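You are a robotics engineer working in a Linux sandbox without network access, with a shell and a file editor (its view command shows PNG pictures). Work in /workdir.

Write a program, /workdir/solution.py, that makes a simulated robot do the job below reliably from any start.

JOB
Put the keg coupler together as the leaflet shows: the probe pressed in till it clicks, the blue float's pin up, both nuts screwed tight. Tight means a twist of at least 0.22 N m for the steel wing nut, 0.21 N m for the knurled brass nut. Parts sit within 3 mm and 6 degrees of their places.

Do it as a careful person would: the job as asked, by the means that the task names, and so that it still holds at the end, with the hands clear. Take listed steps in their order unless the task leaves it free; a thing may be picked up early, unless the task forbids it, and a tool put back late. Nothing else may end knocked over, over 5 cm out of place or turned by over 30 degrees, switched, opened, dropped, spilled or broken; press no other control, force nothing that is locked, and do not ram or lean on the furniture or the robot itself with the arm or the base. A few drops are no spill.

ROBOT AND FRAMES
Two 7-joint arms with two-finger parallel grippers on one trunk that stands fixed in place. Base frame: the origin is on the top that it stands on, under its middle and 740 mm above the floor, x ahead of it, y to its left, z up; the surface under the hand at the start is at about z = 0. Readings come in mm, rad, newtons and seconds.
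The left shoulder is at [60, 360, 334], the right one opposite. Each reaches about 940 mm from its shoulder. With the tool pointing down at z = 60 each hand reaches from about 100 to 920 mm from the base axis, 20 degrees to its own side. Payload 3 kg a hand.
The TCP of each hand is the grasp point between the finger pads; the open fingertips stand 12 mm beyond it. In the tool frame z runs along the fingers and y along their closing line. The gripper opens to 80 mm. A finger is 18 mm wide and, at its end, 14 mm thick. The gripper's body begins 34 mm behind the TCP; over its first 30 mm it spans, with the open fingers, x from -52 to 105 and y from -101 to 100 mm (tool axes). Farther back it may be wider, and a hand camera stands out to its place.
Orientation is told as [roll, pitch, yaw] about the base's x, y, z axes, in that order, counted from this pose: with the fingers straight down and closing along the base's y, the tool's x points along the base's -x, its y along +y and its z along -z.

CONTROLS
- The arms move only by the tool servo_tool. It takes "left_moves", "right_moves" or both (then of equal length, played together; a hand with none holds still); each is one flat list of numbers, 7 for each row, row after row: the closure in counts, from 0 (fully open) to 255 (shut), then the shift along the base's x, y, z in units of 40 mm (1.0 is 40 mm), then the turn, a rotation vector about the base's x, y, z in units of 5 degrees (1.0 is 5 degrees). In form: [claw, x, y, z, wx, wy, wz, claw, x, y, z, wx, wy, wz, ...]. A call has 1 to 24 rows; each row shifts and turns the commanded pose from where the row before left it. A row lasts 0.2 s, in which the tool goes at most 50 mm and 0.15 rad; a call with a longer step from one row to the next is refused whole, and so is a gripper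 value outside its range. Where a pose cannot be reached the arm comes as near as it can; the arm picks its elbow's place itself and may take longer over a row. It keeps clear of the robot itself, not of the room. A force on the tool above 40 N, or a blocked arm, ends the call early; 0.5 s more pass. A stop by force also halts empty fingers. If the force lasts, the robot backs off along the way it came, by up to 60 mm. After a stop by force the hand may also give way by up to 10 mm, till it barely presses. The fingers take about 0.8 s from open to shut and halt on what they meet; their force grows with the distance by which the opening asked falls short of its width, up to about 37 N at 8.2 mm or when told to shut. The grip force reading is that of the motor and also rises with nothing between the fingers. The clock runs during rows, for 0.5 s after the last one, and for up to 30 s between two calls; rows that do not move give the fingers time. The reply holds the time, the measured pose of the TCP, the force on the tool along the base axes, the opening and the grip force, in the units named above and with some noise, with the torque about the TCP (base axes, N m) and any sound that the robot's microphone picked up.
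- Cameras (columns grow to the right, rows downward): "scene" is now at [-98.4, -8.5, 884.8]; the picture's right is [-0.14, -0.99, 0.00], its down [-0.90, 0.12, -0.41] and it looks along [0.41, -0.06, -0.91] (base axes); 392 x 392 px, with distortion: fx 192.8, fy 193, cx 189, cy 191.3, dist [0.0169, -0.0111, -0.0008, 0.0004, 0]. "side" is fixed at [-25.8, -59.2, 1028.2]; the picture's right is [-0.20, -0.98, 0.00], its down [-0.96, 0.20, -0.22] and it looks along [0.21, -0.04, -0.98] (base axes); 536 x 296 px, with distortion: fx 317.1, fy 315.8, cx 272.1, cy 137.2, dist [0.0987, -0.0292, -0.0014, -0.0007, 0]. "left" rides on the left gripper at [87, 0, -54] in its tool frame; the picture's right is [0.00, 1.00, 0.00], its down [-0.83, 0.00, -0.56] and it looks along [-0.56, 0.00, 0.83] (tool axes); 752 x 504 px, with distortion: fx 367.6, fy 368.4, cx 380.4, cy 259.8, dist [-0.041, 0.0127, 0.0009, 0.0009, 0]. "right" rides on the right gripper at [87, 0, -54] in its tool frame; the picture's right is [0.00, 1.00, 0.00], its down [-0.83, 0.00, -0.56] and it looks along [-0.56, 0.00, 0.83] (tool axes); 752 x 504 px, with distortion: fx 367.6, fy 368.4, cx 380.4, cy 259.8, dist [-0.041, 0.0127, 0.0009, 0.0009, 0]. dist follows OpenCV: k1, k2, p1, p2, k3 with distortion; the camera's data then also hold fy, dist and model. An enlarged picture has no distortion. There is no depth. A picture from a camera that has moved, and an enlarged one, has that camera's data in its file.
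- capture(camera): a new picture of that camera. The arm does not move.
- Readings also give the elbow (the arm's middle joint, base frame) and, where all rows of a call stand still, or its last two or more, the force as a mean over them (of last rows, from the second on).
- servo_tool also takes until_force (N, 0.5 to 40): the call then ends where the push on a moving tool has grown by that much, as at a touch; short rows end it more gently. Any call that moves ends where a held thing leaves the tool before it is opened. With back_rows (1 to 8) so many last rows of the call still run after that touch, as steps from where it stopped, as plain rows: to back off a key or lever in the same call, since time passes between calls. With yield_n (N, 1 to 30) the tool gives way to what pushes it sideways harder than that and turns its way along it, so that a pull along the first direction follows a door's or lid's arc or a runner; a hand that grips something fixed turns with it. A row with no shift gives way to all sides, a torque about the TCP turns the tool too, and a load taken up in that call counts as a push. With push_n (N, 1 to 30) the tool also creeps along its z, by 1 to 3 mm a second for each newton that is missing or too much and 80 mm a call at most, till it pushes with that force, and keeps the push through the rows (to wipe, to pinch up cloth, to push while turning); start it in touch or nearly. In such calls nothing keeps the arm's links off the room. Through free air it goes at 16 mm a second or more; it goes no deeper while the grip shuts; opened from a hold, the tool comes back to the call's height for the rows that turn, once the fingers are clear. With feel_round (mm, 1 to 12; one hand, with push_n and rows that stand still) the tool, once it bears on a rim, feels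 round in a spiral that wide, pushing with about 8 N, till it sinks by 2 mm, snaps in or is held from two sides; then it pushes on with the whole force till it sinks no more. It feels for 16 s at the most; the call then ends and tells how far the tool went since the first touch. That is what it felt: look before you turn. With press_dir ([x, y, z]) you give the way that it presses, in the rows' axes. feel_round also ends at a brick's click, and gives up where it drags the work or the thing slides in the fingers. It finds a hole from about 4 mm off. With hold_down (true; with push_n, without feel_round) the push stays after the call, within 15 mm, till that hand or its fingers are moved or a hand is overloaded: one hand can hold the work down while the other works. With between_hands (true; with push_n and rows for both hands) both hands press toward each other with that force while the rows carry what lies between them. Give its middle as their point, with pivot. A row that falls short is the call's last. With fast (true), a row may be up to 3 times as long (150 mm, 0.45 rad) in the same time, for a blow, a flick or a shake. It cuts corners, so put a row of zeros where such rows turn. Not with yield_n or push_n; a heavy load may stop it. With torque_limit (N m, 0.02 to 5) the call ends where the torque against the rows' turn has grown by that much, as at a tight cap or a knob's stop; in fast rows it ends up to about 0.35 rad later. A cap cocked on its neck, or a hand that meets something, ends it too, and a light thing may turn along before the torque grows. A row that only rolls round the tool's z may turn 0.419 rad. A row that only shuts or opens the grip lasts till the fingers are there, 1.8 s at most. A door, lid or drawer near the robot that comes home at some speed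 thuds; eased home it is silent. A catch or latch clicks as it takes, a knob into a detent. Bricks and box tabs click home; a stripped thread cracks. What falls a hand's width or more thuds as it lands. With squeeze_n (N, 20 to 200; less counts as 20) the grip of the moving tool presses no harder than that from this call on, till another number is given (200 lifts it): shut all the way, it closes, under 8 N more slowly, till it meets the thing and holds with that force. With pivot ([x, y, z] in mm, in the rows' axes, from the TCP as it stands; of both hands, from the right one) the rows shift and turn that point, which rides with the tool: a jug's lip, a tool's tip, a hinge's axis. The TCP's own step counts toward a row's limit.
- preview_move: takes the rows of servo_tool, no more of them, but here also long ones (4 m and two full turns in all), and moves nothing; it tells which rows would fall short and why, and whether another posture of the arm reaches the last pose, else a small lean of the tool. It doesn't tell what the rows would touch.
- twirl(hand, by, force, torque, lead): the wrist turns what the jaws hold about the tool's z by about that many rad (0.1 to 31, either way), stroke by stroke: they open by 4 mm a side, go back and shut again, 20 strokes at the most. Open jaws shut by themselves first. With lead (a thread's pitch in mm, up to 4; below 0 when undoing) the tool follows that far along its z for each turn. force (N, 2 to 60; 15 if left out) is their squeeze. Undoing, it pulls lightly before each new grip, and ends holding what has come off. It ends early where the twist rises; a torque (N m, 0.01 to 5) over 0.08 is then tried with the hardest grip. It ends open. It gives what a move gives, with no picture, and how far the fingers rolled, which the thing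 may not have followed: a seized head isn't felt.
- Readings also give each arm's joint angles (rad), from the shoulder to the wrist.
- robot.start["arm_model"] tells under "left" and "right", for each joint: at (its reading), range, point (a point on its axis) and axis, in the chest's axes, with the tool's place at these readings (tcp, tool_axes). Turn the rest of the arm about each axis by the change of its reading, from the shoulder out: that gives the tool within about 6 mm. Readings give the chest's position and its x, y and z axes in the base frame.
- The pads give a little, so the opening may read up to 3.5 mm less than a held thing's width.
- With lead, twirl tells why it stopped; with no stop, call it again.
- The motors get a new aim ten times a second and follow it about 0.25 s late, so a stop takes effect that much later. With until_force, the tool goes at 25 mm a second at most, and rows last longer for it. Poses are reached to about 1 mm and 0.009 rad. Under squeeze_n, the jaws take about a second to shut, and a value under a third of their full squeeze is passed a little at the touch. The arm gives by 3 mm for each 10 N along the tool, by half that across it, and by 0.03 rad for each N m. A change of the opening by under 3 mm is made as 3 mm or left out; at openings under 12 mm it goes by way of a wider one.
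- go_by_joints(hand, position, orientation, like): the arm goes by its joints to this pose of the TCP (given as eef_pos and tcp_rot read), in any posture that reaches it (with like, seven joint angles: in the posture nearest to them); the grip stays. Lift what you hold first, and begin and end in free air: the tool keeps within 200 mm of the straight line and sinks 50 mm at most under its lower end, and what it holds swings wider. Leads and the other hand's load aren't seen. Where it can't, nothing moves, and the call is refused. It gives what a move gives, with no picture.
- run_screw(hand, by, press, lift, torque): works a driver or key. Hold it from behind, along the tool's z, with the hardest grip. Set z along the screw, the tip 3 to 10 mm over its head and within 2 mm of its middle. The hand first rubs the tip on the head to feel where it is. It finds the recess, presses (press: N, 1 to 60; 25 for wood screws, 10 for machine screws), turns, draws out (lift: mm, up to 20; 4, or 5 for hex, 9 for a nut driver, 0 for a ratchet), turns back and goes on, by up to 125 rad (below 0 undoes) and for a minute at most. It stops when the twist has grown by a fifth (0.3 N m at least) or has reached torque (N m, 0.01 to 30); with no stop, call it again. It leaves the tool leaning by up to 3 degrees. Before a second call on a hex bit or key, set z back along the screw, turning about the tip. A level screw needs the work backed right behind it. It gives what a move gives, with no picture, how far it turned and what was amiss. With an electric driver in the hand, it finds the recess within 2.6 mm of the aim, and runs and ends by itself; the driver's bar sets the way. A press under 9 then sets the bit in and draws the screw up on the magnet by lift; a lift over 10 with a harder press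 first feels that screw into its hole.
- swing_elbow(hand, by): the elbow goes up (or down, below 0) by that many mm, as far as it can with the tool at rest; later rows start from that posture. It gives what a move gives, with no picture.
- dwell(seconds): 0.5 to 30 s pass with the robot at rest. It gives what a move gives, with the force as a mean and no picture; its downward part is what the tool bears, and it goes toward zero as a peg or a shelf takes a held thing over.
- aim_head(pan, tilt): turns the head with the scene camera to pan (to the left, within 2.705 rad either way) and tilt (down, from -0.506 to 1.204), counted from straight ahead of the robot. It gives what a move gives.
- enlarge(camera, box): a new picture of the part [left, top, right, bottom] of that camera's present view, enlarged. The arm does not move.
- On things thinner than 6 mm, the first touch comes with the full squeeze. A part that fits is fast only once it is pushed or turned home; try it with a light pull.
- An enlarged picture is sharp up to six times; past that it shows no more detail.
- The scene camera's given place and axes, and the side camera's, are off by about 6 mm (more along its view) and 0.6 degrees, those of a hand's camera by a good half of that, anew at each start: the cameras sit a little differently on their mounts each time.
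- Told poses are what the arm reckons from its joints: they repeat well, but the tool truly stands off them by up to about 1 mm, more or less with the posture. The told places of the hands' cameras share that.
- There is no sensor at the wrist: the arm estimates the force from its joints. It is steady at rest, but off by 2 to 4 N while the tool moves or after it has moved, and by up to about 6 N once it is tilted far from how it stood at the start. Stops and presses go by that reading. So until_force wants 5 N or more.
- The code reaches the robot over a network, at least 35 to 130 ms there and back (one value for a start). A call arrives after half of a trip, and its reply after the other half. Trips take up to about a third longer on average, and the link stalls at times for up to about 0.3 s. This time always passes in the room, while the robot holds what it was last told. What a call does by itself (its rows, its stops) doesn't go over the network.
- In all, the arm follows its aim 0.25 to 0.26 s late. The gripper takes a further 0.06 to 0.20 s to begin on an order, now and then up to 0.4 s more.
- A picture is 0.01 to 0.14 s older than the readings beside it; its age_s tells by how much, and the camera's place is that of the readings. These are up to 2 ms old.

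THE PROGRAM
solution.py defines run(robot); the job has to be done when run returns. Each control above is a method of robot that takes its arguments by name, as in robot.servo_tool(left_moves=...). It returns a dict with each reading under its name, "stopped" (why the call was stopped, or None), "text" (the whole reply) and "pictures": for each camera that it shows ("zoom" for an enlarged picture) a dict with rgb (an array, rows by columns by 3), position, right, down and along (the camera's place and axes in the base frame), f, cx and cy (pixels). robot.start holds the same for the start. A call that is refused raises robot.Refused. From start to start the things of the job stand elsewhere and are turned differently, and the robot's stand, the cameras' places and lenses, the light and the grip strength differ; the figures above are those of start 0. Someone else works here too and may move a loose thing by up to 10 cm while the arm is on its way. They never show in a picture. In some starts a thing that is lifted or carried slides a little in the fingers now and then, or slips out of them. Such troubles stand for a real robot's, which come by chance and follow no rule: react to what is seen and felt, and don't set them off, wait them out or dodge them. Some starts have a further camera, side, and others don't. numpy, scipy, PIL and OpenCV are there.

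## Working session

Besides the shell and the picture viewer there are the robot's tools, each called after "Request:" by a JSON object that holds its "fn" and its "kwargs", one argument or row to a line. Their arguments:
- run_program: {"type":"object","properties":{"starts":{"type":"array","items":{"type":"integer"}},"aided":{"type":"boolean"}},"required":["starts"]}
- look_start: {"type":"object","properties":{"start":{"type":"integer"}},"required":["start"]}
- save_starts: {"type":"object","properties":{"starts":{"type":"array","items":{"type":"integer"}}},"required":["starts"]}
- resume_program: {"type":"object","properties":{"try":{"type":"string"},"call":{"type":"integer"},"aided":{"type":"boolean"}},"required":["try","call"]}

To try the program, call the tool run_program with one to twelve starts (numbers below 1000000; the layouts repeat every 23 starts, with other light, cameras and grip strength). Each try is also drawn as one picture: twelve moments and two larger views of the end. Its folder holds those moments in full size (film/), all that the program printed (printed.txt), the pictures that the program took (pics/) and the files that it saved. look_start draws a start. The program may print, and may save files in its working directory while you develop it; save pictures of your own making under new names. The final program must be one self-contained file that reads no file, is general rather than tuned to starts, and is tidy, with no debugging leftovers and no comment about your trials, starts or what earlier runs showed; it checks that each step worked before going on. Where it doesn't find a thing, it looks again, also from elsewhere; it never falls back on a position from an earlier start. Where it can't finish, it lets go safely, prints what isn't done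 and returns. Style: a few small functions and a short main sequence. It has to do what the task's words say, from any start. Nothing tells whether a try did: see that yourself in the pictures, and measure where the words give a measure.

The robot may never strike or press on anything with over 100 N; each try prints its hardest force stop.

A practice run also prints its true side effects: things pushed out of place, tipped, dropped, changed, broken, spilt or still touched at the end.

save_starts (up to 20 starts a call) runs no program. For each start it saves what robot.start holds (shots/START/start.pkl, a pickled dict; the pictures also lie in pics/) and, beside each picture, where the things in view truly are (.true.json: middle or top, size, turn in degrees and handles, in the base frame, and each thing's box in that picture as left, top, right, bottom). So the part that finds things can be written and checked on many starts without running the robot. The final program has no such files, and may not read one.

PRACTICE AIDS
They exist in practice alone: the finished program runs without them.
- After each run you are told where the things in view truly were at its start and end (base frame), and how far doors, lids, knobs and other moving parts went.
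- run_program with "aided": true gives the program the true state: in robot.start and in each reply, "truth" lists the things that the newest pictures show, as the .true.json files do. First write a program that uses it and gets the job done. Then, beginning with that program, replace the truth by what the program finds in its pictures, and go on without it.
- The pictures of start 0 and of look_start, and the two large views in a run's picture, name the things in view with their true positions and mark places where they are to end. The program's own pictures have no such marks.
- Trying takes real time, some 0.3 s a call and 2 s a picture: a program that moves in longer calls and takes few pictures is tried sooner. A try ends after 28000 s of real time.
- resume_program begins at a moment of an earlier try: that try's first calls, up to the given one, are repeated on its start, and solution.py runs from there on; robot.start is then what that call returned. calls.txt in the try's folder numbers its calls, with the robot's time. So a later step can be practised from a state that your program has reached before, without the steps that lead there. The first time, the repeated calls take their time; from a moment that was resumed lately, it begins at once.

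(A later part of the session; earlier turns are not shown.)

Request:
{"fn": "run_program", "kwargs": {
  "starts": [1,2,3,4,5,6,7,8,10,11,12],
  "aided": true
}}

```text
start 1: the program ran to its end; ended at 59 s after 51 calls; force stops 0; side effects: none; picture: runs/009_start1/film.png
truly, at the start (base frame, mm): blue check float middle [332.0, 271.0, 13.0], turned 3.0 degrees; black seal middle [132.0, 81.0, 28.0], turned 86.0 degrees; steel hose tail middle [195.0, -144.0, 43.0], turned 71.0 degrees; red gas valve middle [353.0, -316.0, 10.0], turned -3.0 degrees; brass hose tail middle [179.0, -191.0, 39.0], turned 71.0 degrees; steel probe middle [151.0, 245.0, 13.0], turned 154.0 degrees; steel wing nut middle [335.0, 188.0, 10.0], turned -93.0 degrees; knurled brass nut middle [378.0, 100.0, 10.0], turned 173.0 degrees; leaflet middle [526.0, -237.0, 133.0], turned -84.0 degrees
truly, at the end (base frame, mm): blue check float middle [332.0, 271.0, 13.0], turned 3.0 degrees; black seal middle [132.0, 81.0, 28.0], turned 86.0 degrees; steel hose tail middle [195.0, -144.0, 43.0], turned 71.0 degrees; red gas valve middle [353.0, -316.0, 10.0], turned -3.0 degrees; brass hose tail middle [179.0, -191.0, 39.0], turned 71.0 degrees; steel probe middle [151.0, 245.0, 13.0], turned 154.0 degrees; steel wing nut middle [335.0, 188.0, 10.0], turned -93.0 degrees; knurled brass nut middle [378.0, 100.0, 10.0], turned 173.0 degrees
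left [-0.1 -0.2  0. ] [ 0.    0.    0.   -0.   -0.01  0.    0.01] 4.1
right [ 0.  -0.2  0. ] [-0.02 -0.    0.02 -0.    0.01  0.   -0.01] 3.2
left [-0.3 -0.2  0.2] [-0.   -0.    0.01 -0.   -0.    0.    0.  ] 3.3
right [-0.2 -0.2  0.6] [-0.01 -0.    0.01  0.    0.   -0.   -0.  ] 3.7
right [-0.4 -0.5 -0.5] [ 0.01 -0.   -0.01  0.   -0.    0.    0.01] 3.2
left [-0.   0.  -0.3] [ 0.03  0.03 -0.03  0.   -0.05 -0.    0.04] 10.1
left [ 0.  -0.1 -0.2] [ 0.03  0.01 -0.03  0.   -0.02 -0.01  0.01] 2.2
left [-0.2 -0.5 -0.1] [ 0.01  0.   -0.01  0.   -0.   -0.    0.  ] 3.3
left [ 0.   0.2 -0.1] [ 0.01 -0.   -0.01  0.   -0.01 -0.    0.01] 3.3
right [-0.4  0.3 -0.4] [-0.04  0.    0.04  0.    0.01 -0.01 -0.01] 24.2
right [-0.2 -0.   0.1] [-0.   -0.    0.01 -0.    0.    0.01  0.  ] 1.9
right [-0.6 -0.3  0.2] [ 0.   -0.    0.    0.   -0.   -0.    0.01] 3.4
right [ 0.  -0.1 -0.2] [ 0.02 -0.   -0.01  0.   -0.01 -0.    0.01] 3.7

start 2: the program ran to its end; ended at 63 s after 50 calls; force stops 0; side effects: none; picture: runs/009_start2/film.png
truly, at the start (base frame, mm): blue check float middle [428.0, 92.0, 13.0], turned -34.0 degrees; black seal middle [281.0, 136.0, 28.0], turned 107.0 degrees; steel hose tail middle [247.0, -264.0, 43.0], turned 122.0 degrees; red gas valve middle [235.0, -46.0, 10.0], turned 11.0 degrees; brass hose tail middle [274.0, -307.0, 39.0], turned 122.0 degrees; steel probe middle [429.0, 40.0, 13.0], turned 40.0 degrees; steel wing nut middle [431.0, 206.0, 10.0], turned -136.0 degrees; knurled brass nut middle [365.0, -238.0, 10.0], turned -25.0 degrees; leaflet middle [550.0, -249.0, 133.0], turned -91.0 degrees; black linen tray middle [440.0, -660.0, 18.0], turned -90.0 degrees; beer parts holder middle [266.0, 183.0, 16.0], turned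 -73.0 degrees
truly, at the end (base frame, mm): blue check float middle [428.0, 92.0, 13.0], turned -34.0 degrees; black seal middle [281.0, 136.0, 28.0], turned 107.0 degrees; steel hose tail middle [247.0, -264.0, 43.0], turned 122.0 degrees; red gas valve middle [235.0, -46.0, 10.0], turned 11.0 degrees; brass hose tail middle [274.0, -307.0, 39.0], turned 122.0 degrees; steel probe middle [429.0, 40.0, 13.0], turned 40.0 degrees; steel wing nut middle [431.0, 206.0, 10.0], turned -136.0 degrees; knurled brass nut middle [365.0, -238.0, 10.0], turned -25.0 degrees
left [0.3 0.3 0. ] [ 0.01  0.   -0.01  0.   -0.01 -0.    0.  ] 4.4
right [-0.3  0.   0.1] [-0.02  0.    0.02 -0.    0.01  0.   -0.01] 4.3
left [ 0.1 -0.1  0.2] [-0.01 -0.    0.01  0.    0.   -0.   -0.  ] 4.8
right [ 0.2  0.2 -0.3] [ 0. -0. -0.  0. -0. -0.  0.] 4.1
right [ 0.2 -0.5 -0.1] [ 0.01  0.   -0.01 -0.   -0.01 -0.    0.01] 3.9
left [-0.2  0.4  0. ] [ 0.03  0.03 -0.03  0.   -0.05 -0.    0.03] 11.1
left [-0.3 -0.4 -0.2] [ 0.02  0.01 -0.02  0.   -0.02 -0.    0.01] 2.6
left [-0.2 -0.3  0.3] [ 0.01  0.01 -0.01 -0.   -0.01 -0.    0.01] 3.5
left [0.1 0.  0.1] [ 0.02  0.   -0.01 -0.   -0.01  0.    0.01] 3.4
right [-0.5  0.5 -0.5] [-0.04  0.    0.04  0.    0.02 -0.01 -0.01] 25.6
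right [-0.2  0.5  0.2] [-0.   -0.    0.    0.    0.01  0.   -0.  ] 2.2
right [ 0.1  0.3 -0.2] [ 0.  0. -0. -0. -0.  0.  0.] 3.5
right [ 0.   0.1 -0.1] [ 0.01 -0.   -0.01  0.   -0.01 -0.    0.01] 3.8

start 3: the program ran to its end; ended at 62 s after 50 calls; force stops 0; side effects: none; picture: runs/009_start3/film.png
truly, at the start (base frame, mm): black seal middle [276.0, 131.0, 28.0], turned 65.0 degrees; steel hose tail middle [285.0, -307.0, 43.0], turned 62.0 degrees; red gas valve middle [222.0, 40.0, 10.0], turned 120.0 degrees; brass hose tail middle [262.0, -352.0, 39.0], turned 62.0 degrees; steel probe middle [250.0, 311.0, 13.0], turned 64.0 degrees; steel wing nut middle [448.0, 21.0, 10.0], turned -137.0 degrees; knurled brass nut middle [159.0, -262.0, 10.0], turned 55.0 degrees; leaflet middle [564.0, -250.0, 133.0], turned -94.0 degrees; black linen tray middle [440.0, -660.0, 18.0], turned -90.0 degrees; gas parts holder middle [285.0, -307.0, 17.0], turned -118.0 degrees
truly, at the end (base frame, mm): blue check float middle [214.0, -26.0, 13.0], turned -148.0 degrees; black seal middle [276.0, 131.0, 28.0], turned 65.0 degrees; steel hose tail middle [285.0, -307.0, 43.0], turned 62.0 degrees; red gas valve middle [222.0, 40.0, 10.0], turned 120.0 degrees; brass hose tail middle [262.0, -352.0, 39.0], turned 62.0 degrees; steel probe middle [250.0, 311.0, 13.0], turned 64.0 degrees; steel wing nut middle [448.0, 21.0, 10.0], turned -137.0 degrees; knurled brass nut middle [159.0, -262.0, 10.0], turned 55.0 degrees
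left [-0.2  0.   0. ] [ 0.01  0.   -0.01  0.   -0.   -0.    0.01] 4.5
right [-0.7  0.6 -0.2] [-0.02 -0.    0.02  0.    0.01 -0.   -0.01] 6.1
left [-0.1 -0.1  0.6] [-0. -0.  0.  0. -0. -0. -0.] 4.9
right [ 0.1 -0.1 -0.2] [-0.  0.  0. -0. -0.  0.  0.] 4.0
right [-0.1 -0.3  0.2] [ 0.01 -0.   -0.01  0.   -0.01 -0.    0.01] 3.7
left [ 0.5 -0.1 -0.1] [ 0.02  0.02 -0.02  0.   -0.05 -0.01  0.04] 10.8
left [ 0.4 -0.1 -0. ] [ 0.03  0.01 -0.03  0.   -0.02 -0.01  0.02] 2.4
left [-0.2  0.  -0.3] [ 0.01  0.   -0.01  0.   -0.   -0.01  0.01] 3.4
left [-0.1  0.  -0.1] [ 0.01 -0.   -0.01  0.   -0.   -0.    0.01] 3.4
right [-0.3  0.5  0. ] [-0.04  0.    0.04 -0.    0.01 -0.   -0.01] 24.9
right [ 0.3 -0.1  0.1] [-0.    0.    0.   -0.    0.01 -0.   -0.  ] 2.0
right [ 0.4  0.5 -0.2] [ 0.    0.   -0.   -0.   -0.01  0.    0.01] 3.5
right [ 0.2  0.2 -0.3] [ 0.01 -0.   -0.01  0.   -0.01 -0.    0.01] 3.9

start 4: the program ran to its end; ended at 59 s after 50 calls; force stops 0; side effects: none; picture: runs/009_start4/film.png
truly, at the start (base frame, mm): blue check float middle [484.0, 56.0, 13.0], turned -13.0 degrees; steel hose tail middle [335.0, -237.0, 43.0], turned 64.0 degrees; red gas valve middle [437.0, -204.0, 10.0], turned -121.0 degrees; brass hose tail middle [313.0, -282.0, 39.0], turned 64.0 degrees; steel probe middle [215.0, -23.0, 13.0], turned 159.0 degrees; steel wing nut middle [318.0, 79.0, 10.0], turned -117.0 degrees; knurled brass nut middle [433.0, -276.0, 10.0], turned -98.0 degrees; leaflet middle [595.0, -263.0, 133.0], turned -95.0 degrees; gas parts holder middle [335.0, -237.0, 17.0], turned -116.0 degrees; beer parts holder middle [289.0, 221.0, 16.0], turned -56.0 degrees; black linen tray middle [490.0, -660.0, 18.0], turned -90.0 degrees
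truly, at the end (base frame, mm): blue check float middle [484.0, 56.0, 13.0], turned -13.0 degrees; black seal middle [317.0, 180.0, 28.0], turned 124.0 degrees; steel hose tail middle [335.0, -237.0, 43.0], turned 64.0 degrees; red gas valve middle [437.0, -204.0, 10.0], turned -121.0 degrees; brass hose tail middle [313.0, -282.0, 39.0], turned 64.0 degrees; steel probe middle [215.0, -23.0, 13.0], turned 159.0 degrees; steel wing nut middle [318.0, 79.0, 10.0], turned -117.0 degrees; knurled brass nut middle [433.0, -276.0, 10.0], turned -98.0 degrees
left [0.  0.1 0.7] [ 0.01  0.   -0.01 -0.   -0.01  0.    0.  ] 2.6
right [0.3 0.2 0.3] [-0.02  0.    0.02 -0.    0.01  0.   -0.01] 3.7
left [0.1 0.  0.2] [-0.01  0.    0.01 -0.    0.    0.   -0.  ] 4.1
right [0.3 0.2 0.3] [ 0.01  0.   -0.   -0.   -0.    0.   -0.  ] 3.8
right [ 0.2 -0.2  0.2] [ 0.01  0.   -0.01 -0.   -0.01 -0.    0.01] 3.4
left [-0.3  0.7  0.1] [ 0.03  0.03 -0.03 -0.   -0.05  0.    0.04] 10.6
left [ 0.2  0.1 -0.4] [ 0.03  0.01 -0.03  0.   -0.02 -0.01  0.02] 2.3
left [ 0.4  0.1 -0.3] [ 0.  0. -0.  0. -0. -0.  0.] 3.4
left [-0.4 -0.1  0. ] [ 0.02  0.   -0.01 -0.   -0.01  0.    0.01] 3.3
right [-0.4  0.3  0.1] [-0.04  0.    0.04 -0.    0.01 -0.   -0.01] 24.7
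right [-0.3 -0.1 -0.1] [-0.   -0.    0.01  0.    0.01 -0.   -0.  ] 2.0
right [ 0.4 -0.1 -0.2] [-0.01  0.    0.   -0.    0.    0.   -0.  ] 3.4
right [-0.2 -0.2  0.3] [ 0.01  0.   -0.01 -0.   -0.01  0.    0.01] 3.7

start 5: the program ran to its end; ended at 63 s after 50 calls; force stops 0; side effects: none; picture: runs/009_start5/film.png
truly, at the start (base frame, mm): blue check float middle [313.0, 250.0, 13.0], turned -28.0 degrees; black seal middle [216.0, 144.0, 28.0], turned 81.0 degrees; steel hose tail middle [314.0, -280.0, 43.0], turned 99.0 degrees; red gas valve middle [178.0, -29.0, 10.0], turned 103.0 degrees; brass hose tail middle [322.0, -329.0, 39.0], turned 99.0 degrees; steel probe middle [200.0, 46.0, 13.0], turned -145.0 degrees; steel wing nut middle [476.0, 119.0, 10.0], turned 5.0 degrees; knurled brass nut middle [450.0, -256.0, 10.0], turned 63.0 degrees; leaflet middle [612.0, -263.0, 133.0], turned -92.0 degrees; beer parts holder middle [224.0, 193.0, 16.0], turned -99.0 degrees; gas parts holder middle [314.0, -280.0, 17.0], turned -81.0 degrees; black linen tray middle [440.0, -660.0, 18.0], turned -90.0 degrees
truly, at the end (base frame, mm): blue check float middle [313.0, 250.0, 13.0], turned -28.0 degrees; black seal middle [216.0, 144.0, 28.0], turned 81.0 degrees; steel hose tail middle [314.0, -280.0, 43.0], turned 99.0 degrees; red gas valve middle [178.0, -29.0, 10.0], turned 103.0 degrees; brass hose tail middle [322.0, -329.0, 39.0], turned 99.0 degrees; steel probe middle [200.0, 46.0, 13.0], turned -145.0 degrees; steel wing nut middle [476.0, 119.0, 10.0], turned 5.0 degrees; knurled brass nut middle [450.0, -256.0, 10.0], turned 63.0 degrees
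left [-0.1 -0.1  0.5] [ 0.01  0.   -0.01  0.   -0.   -0.    0.  ] 4.5
right [-0.3  0.  -0.6] [-0.02  0.    0.02 -0.    0.01  0.   -0.  ] 4.5
left [ 0.1 -0.1  0.2] [-0.01 -0.    0.01  0.    0.   -0.   -0.  ] 4.8
right [ 0.7 -0.2  0.2] [ 0.01  0.   -0.01 -0.   -0.01  0.   -0.  ] 4.2
right [-0.4 -0.2  0.1] [ 0.01 -0.   -0.01  0.   -0.01 -0.    0.01] 4.3
left [-0.   0.1 -0.2] [ 0.03  0.02 -0.03  0.01 -0.04 -0.01  0.04] 11.6
left [-0.4  0.2 -0.3] [ 0.03  0.01 -0.03  0.   -0.02 -0.01  0.01] 2.4
left [-0.3  0.3 -0.2] [ 0.01  0.   -0.01  0.   -0.01 -0.01  0.01] 3.5
left [-0.1 -0.3 -0.1] [ 0.01 -0.   -0.01  0.   -0.01 -0.    0.01] 3.4
right [-0.  -0.  -0.6] [-0.04  0.    0.04  0.    0.02 -0.01 -0.01] 25.5
right [ 0.1 -0.3  0.5] [-0.01 -0.01  0.01  0.    0.01 -0.   -0.01] 2.2
right [-0.2 -0.   0. ] [ 0. -0. -0.  0.  0. -0.  0.] 3.6
right [ 0.3  0.2 -0.2] [ 0.01 -0.   -0.01  0.   -0.01 -0.    0.01] 3.8

start 6: the program ran to its end; ended at 59 s after 51 calls; force stops 0; side effects: none; picture: runs/009_start6/film.png
truly, at the start (base frame, mm): steel hose tail middle [120.0, -137.0, 43.0], turned 119.0 degrees; red gas valve middle [361.0, -3.0, 18.0], turned -11.0 degrees; brass hose tail middle [144.0, -181.0, 39.0], turned 119.0 degrees; steel probe middle [245.0, -37.0, 15.0], turned -86.0 degrees; steel wing nut middle [347.0, 138.0, 10.0], turned 48.0 degrees; knurled brass nut middle [387.0, 57.0, 10.0], turned -180.0 degrees; leaflet middle [566.0, -248.0, 133.0], turned -104.0 degrees
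truly, at the end (base frame, mm): blue check float middle [188.0, 222.0, 13.0], turned 150.0 degrees; black seal middle [144.0, 8.0, 28.0], turned 90.0 degrees; steel hose tail middle [120.0, -137.0, 43.0], turned 119.0 degrees; red gas valve middle [361.0, -3.0, 18.0], turned -11.0 degrees; brass hose tail middle [144.0, -181.0, 39.0], turned 119.0 degrees; steel probe middle [245.0, -37.0, 15.0], turned -86.0 degrees; steel wing nut middle [347.0, 138.0, 10.0], turned 48.0 degrees; knurled brass nut middle [387.0, 57.0, 10.0], turned -180.0 degrees
left [ 0.2 -0.2  0. ] [ 0.01  0.   -0.    0.   -0.01 -0.    0.01] 4.3
right [0.2 0.6 0.2] [-0.02  0.    0.02 -0.    0.01  0.   -0.01] 3.9
left [ 0.4  0.  -0.5] [-0.  0.  0. -0. -0. -0. -0.] 4.3
right [ 0.3  0.2 -0.1] [-0. -0.  0.  0. -0. -0. -0.] 3.9
right [ 0.3 -0.1  0.1] [ 0.02 -0.   -0.01  0.   -0.01 -0.    0.01] 3.2
left [-0.2  0.   0.1] [ 0.03  0.03 -0.02 -0.   -0.05  0.    0.03] 10.1
left [-0.2  0.4 -0.7] [ 0.03  0.01 -0.03  0.   -0.01 -0.01  0.01] 2.2
left [-0.3 -0.1  0. ] [ 0.02  0.   -0.01  0.   -0.01 -0.01  0.01] 3.3
left [0.  0.1 0.1] [ 0.01  0.   -0.01 -0.   -0.    0.    0.01] 3.3
right [-0.1  0.5  0.4] [-0.04 -0.    0.04  0.    0.01 -0.01 -0.  ] 23.8
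right [-0.2 -0.1 -0. ] [-0.01 -0.    0.01  0.    0.01  0.   -0.01] 1.9
right [-0.2 -0.5  0.2] [ 0. -0. -0.  0. -0. -0.  0.] 3.4
right [-0.2 -0.6  0.3] [ 0.02 -0.   -0.01 -0.   -0.01  0.    0.01] 3.7

start 7: the program ran to its end; ended at 61 s after 51 calls; force stops 0; side effects: none; picture: runs/009_start7/film.png
truly, at the start (base frame, mm): steel hose tail middle [301.0, -280.0, 43.0], turned 121.0 degrees; red gas valve middle [249.0, -154.0, 10.0], turned 1.0 degrees; brass hose tail middle [326.0, -323.0, 39.0], turned 121.0 degrees; steel probe middle [368.0, 109.0, 13.0], turned 47.0 degrees; steel wing nut middle [266.0, 109.0, 10.0], turned 118.0 degrees; knurled brass nut middle [443.0, -70.0, 10.0], turned -7.0 degrees; black linen tray middle [440.0, -660.0, 18.0], turned -90.0 degrees; gas parts holder middle [301.0, -280.0, 17.0], turned -59.0 degrees; leaflet middle [602.0, -258.0, 133.0], turned -85.0 degrees; yellow tea towel middle [209.0, -726.0, 25.0], its own corners [[202.0, -689.0, 1.0], [239.0, -615.0, 13.0], [174.0, -676.0, 1.0], [172.0, -875.0, 1.0]], 21% lying open
truly, at the end (base frame, mm): blue check float middle [185.0, -125.0, 13.0], turned 31.0 degrees; black seal middle [169.0, 92.0, 28.0], turned 121.0 degrees; steel hose tail middle [301.0, -280.0, 43.0], turned 121.0 degrees; red gas valve middle [249.0, -154.0, 10.0], turned 1.0 degrees; brass hose tail middle [326.0, -323.0, 39.0], turned 121.0 degrees; steel probe middle [368.0, 109.0, 13.0], turned 47.0 degrees; steel wing nut middle [266.0, 109.0, 10.0], turned 118.0 degrees; knurled brass nut middle [443.0, -70.0, 10.0], turned -7.0 degrees
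left [ 0.1 -0.8 -0.2] [ 0.01  0.   -0.    0.   -0.   -0.    0.01] 4.9
right [ 0.3  1.  -0.2] [-0.02  0.    0.02 -0.    0.01 -0.   -0.01] 7.4
left [ 0.4 -0.5 -0.1] [-0.01  0.    0.01 -0.    0.    0.   -0.  ] 6.4
right [-0.2  0.5  0.1] [ 0.01  0.   -0.01 -0.   -0.    0.    0.  ] 5.2
right [-0.1 -0.5  0. ] [ 0.01  0.   -0.01 -0.   -0.01 -0.    0.  ] 3.3
left [ 0.5 -0.1  0.1] [ 0.02  0.02 -0.02  0.   -0.04 -0.    0.03] 11.0
left [0.3 0.  0.4] [ 0.03  0.01 -0.03  0.   -0.02 -0.01  0.01] 2.3
left [-0.   0.3  0.1] [ 0.01  0.   -0.02  0.   -0.   -0.    0.  ] 3.3
left [-0.1  0.1  0.5] [ 0.01  0.   -0.01 -0.   -0.01  0.    0.01] 3.3
right [-0.7  0.4 -0.1] [-0.04  0.    0.04  0.    0.01 -0.01  0.  ] 24.1
right [ 0.2 -0.  -0. ] [-0.    0.    0.01 -0.   -0.   -0.    0.01] 1.9
right [-0.3 -0.2  0. ] [-0. -0.  0.  0. -0. -0.  0.] 3.4
right [0.3 0.1 0.2] [ 0.01  0.   -0.01 -0.   -0.   -0.    0.01] 3.7

start 8: the program ran to its end; ended at 64 s after 51 calls; force stops 0; side effects: none; picture: runs/009_start8/film.png
truly, at the start (base frame, mm): black seal middle [199.0, 127.0, 28.0], turned 72.0 degrees; steel hose tail middle [359.0, -299.0, 43.0], turned 119.0 degrees; red gas valve middle [378.0, -9.0, 18.0], turned -157.0 degrees; brass hose tail middle [383.0, -343.0, 39.0], turned 119.0 degrees; steel probe middle [387.0, 104.0, 13.0], turned 114.0 degrees; steel wing nut middle [433.0, -77.0, 10.0], turned -12.0 degrees; knurled brass nut middle [201.0, -109.0, 10.0], turned -119.0 degrees; leaflet middle [593.0, -257.0, 133.0], turned -91.0 degrees; black linen tray middle [440.0, -660.0, 18.0], turned -90.0 degrees; gas parts holder middle [359.0, -299.0, 17.0], turned -61.0 degrees
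truly, at the end (base frame, mm): blue check float middle [137.0, 36.0, 13.0], turned -111.0 degrees; black seal middle [199.0, 127.0, 28.0], turned 72.0 degrees; steel hose tail middle [359.0, -299.0, 43.0], turned 119.0 degrees; red gas valve middle [378.0, -9.0, 18.0], turned -157.0 degrees; brass hose tail middle [383.0, -343.0, 39.0], turned 119.0 degrees; steel probe middle [387.0, 104.0, 13.0], turned 114.0 degrees; steel wing nut middle [433.0, -77.0, 10.0], turned -12.0 degrees; knurled brass nut middle [201.0, -109.0, 10.0], turned -119.0 degrees
left [-0.1 -0.9 -0.4] [ 0.01  0.   -0.    0.   -0.   -0.    0.  ] 4.8
right [-0.1  0.2 -0.2] [-0.02 -0.    0.02 -0.    0.01  0.   -0.01] 8.4
left [-0.4 -0.3  0.1] [-0.01 -0.    0.01  0.    0.    0.   -0.  ] 5.8
right [ 0.2  0.  -0.1] [ 0. -0. -0.  0. -0. -0. -0.] 4.0
right [-0.4 -0.3  0.3] [ 0.01  0.   -0.01 -0.   -0.    0.    0.  ] 3.8
left [ 0.1 -0.2  0. ] [ 0.03  0.03 -0.03  0.   -0.05 -0.    0.04] 10.9
left [-0.1  0.1  0.6] [ 0.03  0.   -0.03  0.01 -0.02 -0.01  0.01] 2.4
left [-0.4 -0.5 -0.1] [ 0.02  0.   -0.01  0.   -0.01 -0.01  0.01] 3.5
left [-0.4  0.3 -0.6] [ 0.01 -0.   -0.01  0.   -0.01 -0.    0.01] 3.4
right [-0.5  0.3 -0.4] [-0.04  0.    0.04  0.    0.02 -0.01 -0.01] 25.0
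right [-0.1  0.6  0.5] [-0.    0.   -0.   -0.    0.01  0.   -0.  ] 2.1
right [-0.2  0.1  0.1] [ 0.01 -0.   -0.01 -0.   -0.01  0.    0.01] 3.5
right [-0.4 -0.3  0.2] [ 0.01 -0.   -0.01 -0.   -0.01  0.    0.01] 3.7

start 10: the program ran to its end; ended at 62 s after 50 calls; force stops 0; side effects: none; picture: runs/009_start10/film.png
truly, at the start (base frame, mm): black seal middle [291.0, 112.0, 28.0], turned 99.0 degrees; steel hose tail middle [313.0, -246.0, 43.0], turned 100.0 degrees; red gas valve middle [164.0, -267.0, 10.0], turned 53.0 degrees; brass hose tail middle [322.0, -295.0, 39.0], turned 100.0 degrees; steel probe middle [247.0, -62.0, 15.0], turned 151.0 degrees; steel wing nut middle [158.0, 106.0, 10.0], turned 70.0 degrees; knurled brass nut middle [399.0, -222.0, 10.0], turned -76.0 degrees; leaflet middle [549.0, -259.0, 133.0], turned -93.0 degrees; gas parts holder middle [313.0, -246.0, 17.0], turned -80.0 degrees
truly, at the end (base frame, mm): blue check float middle [348.0, 229.0, 13.0], turned -35.0 degrees; black seal middle [291.0, 112.0, 28.0], turned 99.0 degrees; steel hose tail middle [313.0, -246.0, 43.0], turned 100.0 degrees; red gas valve middle [164.0, -267.0, 10.0], turned 53.0 degrees; brass hose tail middle [322.0, -295.0, 39.0], turned 100.0 degrees; steel probe middle [247.0, -62.0, 15.0], turned 151.0 degrees; steel wing nut middle [158.0, 106.0, 10.0], turned 70.0 degrees; knurled brass nut middle [399.0, -222.0, 10.0], turned -76.0 degrees
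left [-0.3 -0.6 -0.5] [ 0.01  0.   -0.    0.   -0.01 -0.    0.01] 2.5
right [-0.2  0.9  0.4] [-0.02  0.    0.02 -0.    0.01  0.   -0.01] 3.6
left [-0.5 -0.1  0. ] [-0. -0.  0.  0.  0. -0.  0.] 4.2
right [0.1 0.2 0.7] [ 0.  0. -0. -0. -0.  0.  0.] 4.0
right [ 0.4  0.1 -0.2] [ 0.01  0.   -0.01 -0.   -0.    0.    0.01] 3.7
left [ 0.6  0.3 -0.1] [ 0.02  0.03 -0.02  0.   -0.05 -0.    0.04] 10.9
left [-0.4 -0.1 -0.5] [ 0.03  0.01 -0.03  0.01 -0.01 -0.01  0.02] 2.5
left [ 0.2  0.2 -0.3] [ 0.01  0.   -0.01  0.   -0.   -0.   -0.  ] 3.4
left [-0.1  0.2 -0.3] [ 0.01 -0.   -0.01  0.   -0.   -0.    0.01] 3.4
right [ 0.1  0.2 -0.3] [-0.03  0.    0.03 -0.    0.01 -0.   -0.01] 25.3
right [-0.6  0.2 -0.1] [-0.    0.    0.   -0.    0.01  0.01  0.  ] 2.1
right [-0.   0.1  0.1] [ 0.    0.   -0.    0.   -0.01 -0.    0.  ] 3.5
right [-0.1 -0.1  0. ] [ 0.01 -0.   -0.    0.   -0.01 -0.    0.01] 3.8

start 11: the program ran to its end; ended at 58 s after 50 calls; force stops 0; side effects: none; picture: runs/009_start11/film.png
truly, at the start (base frame, mm): blue check float middle [219.0, 53.0, 6.0], turned -148.0 degrees; black seal middle [191.0, 103.0, 28.0], turned 123.0 degrees; steel hose tail middle [154.0, -195.0, 43.0], turned 97.0 degrees; red gas valve middle [179.0, 0.0, 10.0], turned -177.0 degrees; brass hose tail middle [160.0, -245.0, 39.0], turned 97.0 degrees; steel probe middle [82.0, 135.0, 13.0], turned -113.0 degrees; steel wing nut middle [335.0, 181.0, 10.0], turned -64.0 degrees; knurled brass nut middle [334.0, -250.0, 10.0], turned 119.0 degrees; leaflet middle [528.0, -256.0, 133.0], turned -91.0 degrees
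truly, at the end (base frame, mm): blue check float middle [219.0, 53.0, 6.0], turned -148.0 degrees; black seal middle [191.0, 103.0, 28.0], turned 123.0 degrees; steel hose tail middle [154.0, -195.0, 43.0], turned 97.0 degrees; red gas valve middle [179.0, 0.0, 10.0], turned -177.0 degrees; brass hose tail middle [160.0, -245.0, 39.0], turned 97.0 degrees; steel probe middle [82.0, 135.0, 13.0], turned -113.0 degrees; steel wing nut middle [335.0, 181.0, 10.0], turned -64.0 degrees; knurled brass nut middle [334.0, -250.0, 10.0], turned 119.0 degrees
left [-0.4 -0.1 -0.2] [ 0.01 -0.   -0.01  0.   -0.   -0.    0.  ] 4.5
right [-0.3  0.2  0. ] [-0.02 -0.    0.02 -0.    0.01  0.   -0.01] 4.0
left [ 0.2 -0.3 -0.4] [-0.01 -0.    0.01  0.    0.   -0.    0.  ] 4.1
right [-0.3 -0.2 -0.3] [-0.   -0.    0.01  0.   -0.   -0.    0.  ] 3.7
right [ 0.   0.1 -0.1] [ 0.01 -0.   -0.01  0.   -0.   -0.    0.01] 3.2
left [0.6 0.  0.2] [ 0.03  0.02 -0.03  0.   -0.05 -0.01  0.03] 10.1
left [-0.5  0.4  0.3] [ 0.03  0.01 -0.03  0.   -0.02 -0.    0.02] 2.2
left [ 0.4 -0.5 -0.1] [ 0.01  0.01 -0.01 -0.   -0.01 -0.    0.01] 3.3
left [0.2 0.3 0.1] [ 0.01 -0.   -0.01  0.   -0.01 -0.    0.01] 3.3
right [-0.6  0.3  0.2] [-0.04  0.    0.04 -0.    0.02  0.   -0.01] 23.7
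right [-0.4  0.4 -0. ] [-0.   -0.    0.01  0.    0.   -0.    0.01] 1.9
right [-0.   0.3 -0.1] [ 0. -0. -0. -0.  0. -0.  0.] 3.4
right [-0.1 -0.4  0. ] [ 0.01 -0.   -0.01 -0.   -0.01  0.    0.01] 3.7

start 12: the program ran to its end; ended at 57 s after 49 calls; force stops 0; side effects: none; picture: runs/009_start12/film.png
truly, at the start (base frame, mm): black seal middle [279.0, 110.0, 28.0], turned 76.0 degrees; steel hose tail middle [352.0, -313.0, 43.0], turned 80.0 degrees; red gas valve middle [419.0, -5.0, 10.0], turned 123.0 degrees; brass hose tail middle [344.0, -362.0, 39.0], turned 80.0 degrees; steel probe middle [141.0, -14.0, 13.0], turned 171.0 degrees; steel wing nut middle [409.0, 201.0, 10.0], turned -32.0 degrees; knurled brass nut middle [197.0, -57.0, 10.0], turned -89.0 degrees; leaflet middle [594.0, -251.0, 133.0], turned -99.0 degrees; gas parts holder middle [352.0, -313.0, 17.0], turned -100.0 degrees; beer parts holder middle [291.0, 158.0, 16.0], turned -104.0 degrees; black linen tray middle [440.0, -660.0, 18.0], turned -90.0 degrees
truly, at the end (base frame, mm): blue check float middle [199.0, 74.0, 13.0], turned 96.0 degrees; black seal middle [279.0, 110.0, 28.0], turned 76.0 degrees; steel hose tail middle [352.0, -313.0, 43.0], turned 80.0 degrees; red gas valve middle [419.0, -5.0, 10.0], turned 123.0 degrees; brass hose tail middle [344.0, -362.0, 39.0], turned 80.0 degrees; steel probe middle [141.0, -14.0, 13.0], turned 171.0 degrees; steel wing nut middle [409.0, 201.0, 10.0], turned -32.0 degrees; knurled brass nut middle [197.0, -57.0, 10.0], turned -89.0 degrees
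left [ 0.   0.1 -0.2] [ 0.01  0.   -0.01  0.   -0.   -0.   -0.  ] 3.0
right [-0.2  0.4 -0.2] [-0.02  0.    0.02 -0.    0.01  0.   -0.01] 4.1
left [0.1 0.  0. ] [-0. -0. -0.  0. -0. -0.  0.] 4.2
right [-0.2  0.7  0.3] [ 0.  0.  0. -0. -0.  0.  0.] 3.6
right [ 0.3 -0.5  0.2] [ 0.01  0.   -0.01 -0.   -0.    0.    0.01] 3.2
left [0.8 0.2 0.3] [ 0.03  0.03 -0.03  0.   -0.05  0.    0.03] 10.1
left [ 0.1  0.1 -0.2] [ 0.03  0.01 -0.03  0.   -0.01 -0.01  0.02] 2.2
left [ 0.1  0.5 -0.4] [ 0.01  0.   -0.01  0.   -0.   -0.    0.01] 3.2
left [ 0.  -0.2  0.3] [ 0.01 -0.   -0.01  0.   -0.   -0.    0.01] 3.3
right [-0.   0.3 -0.1] [-0.04  0.    0.04  0.    0.01 -0.01 -0.01] 23.8
right [ 0.  -0.1 -0.2] [-0. -0.  0.  0.  0.  0.  0.] 2.0
right [0.2 0.3 0.3] [ 0.  0. -0. -0. -0.  0.  0.] 3.4
right [-0.5  0.3  0.6] [ 0.01 -0.   -0.01 -0.   -0.01 -0.    0.01] 3.7
```

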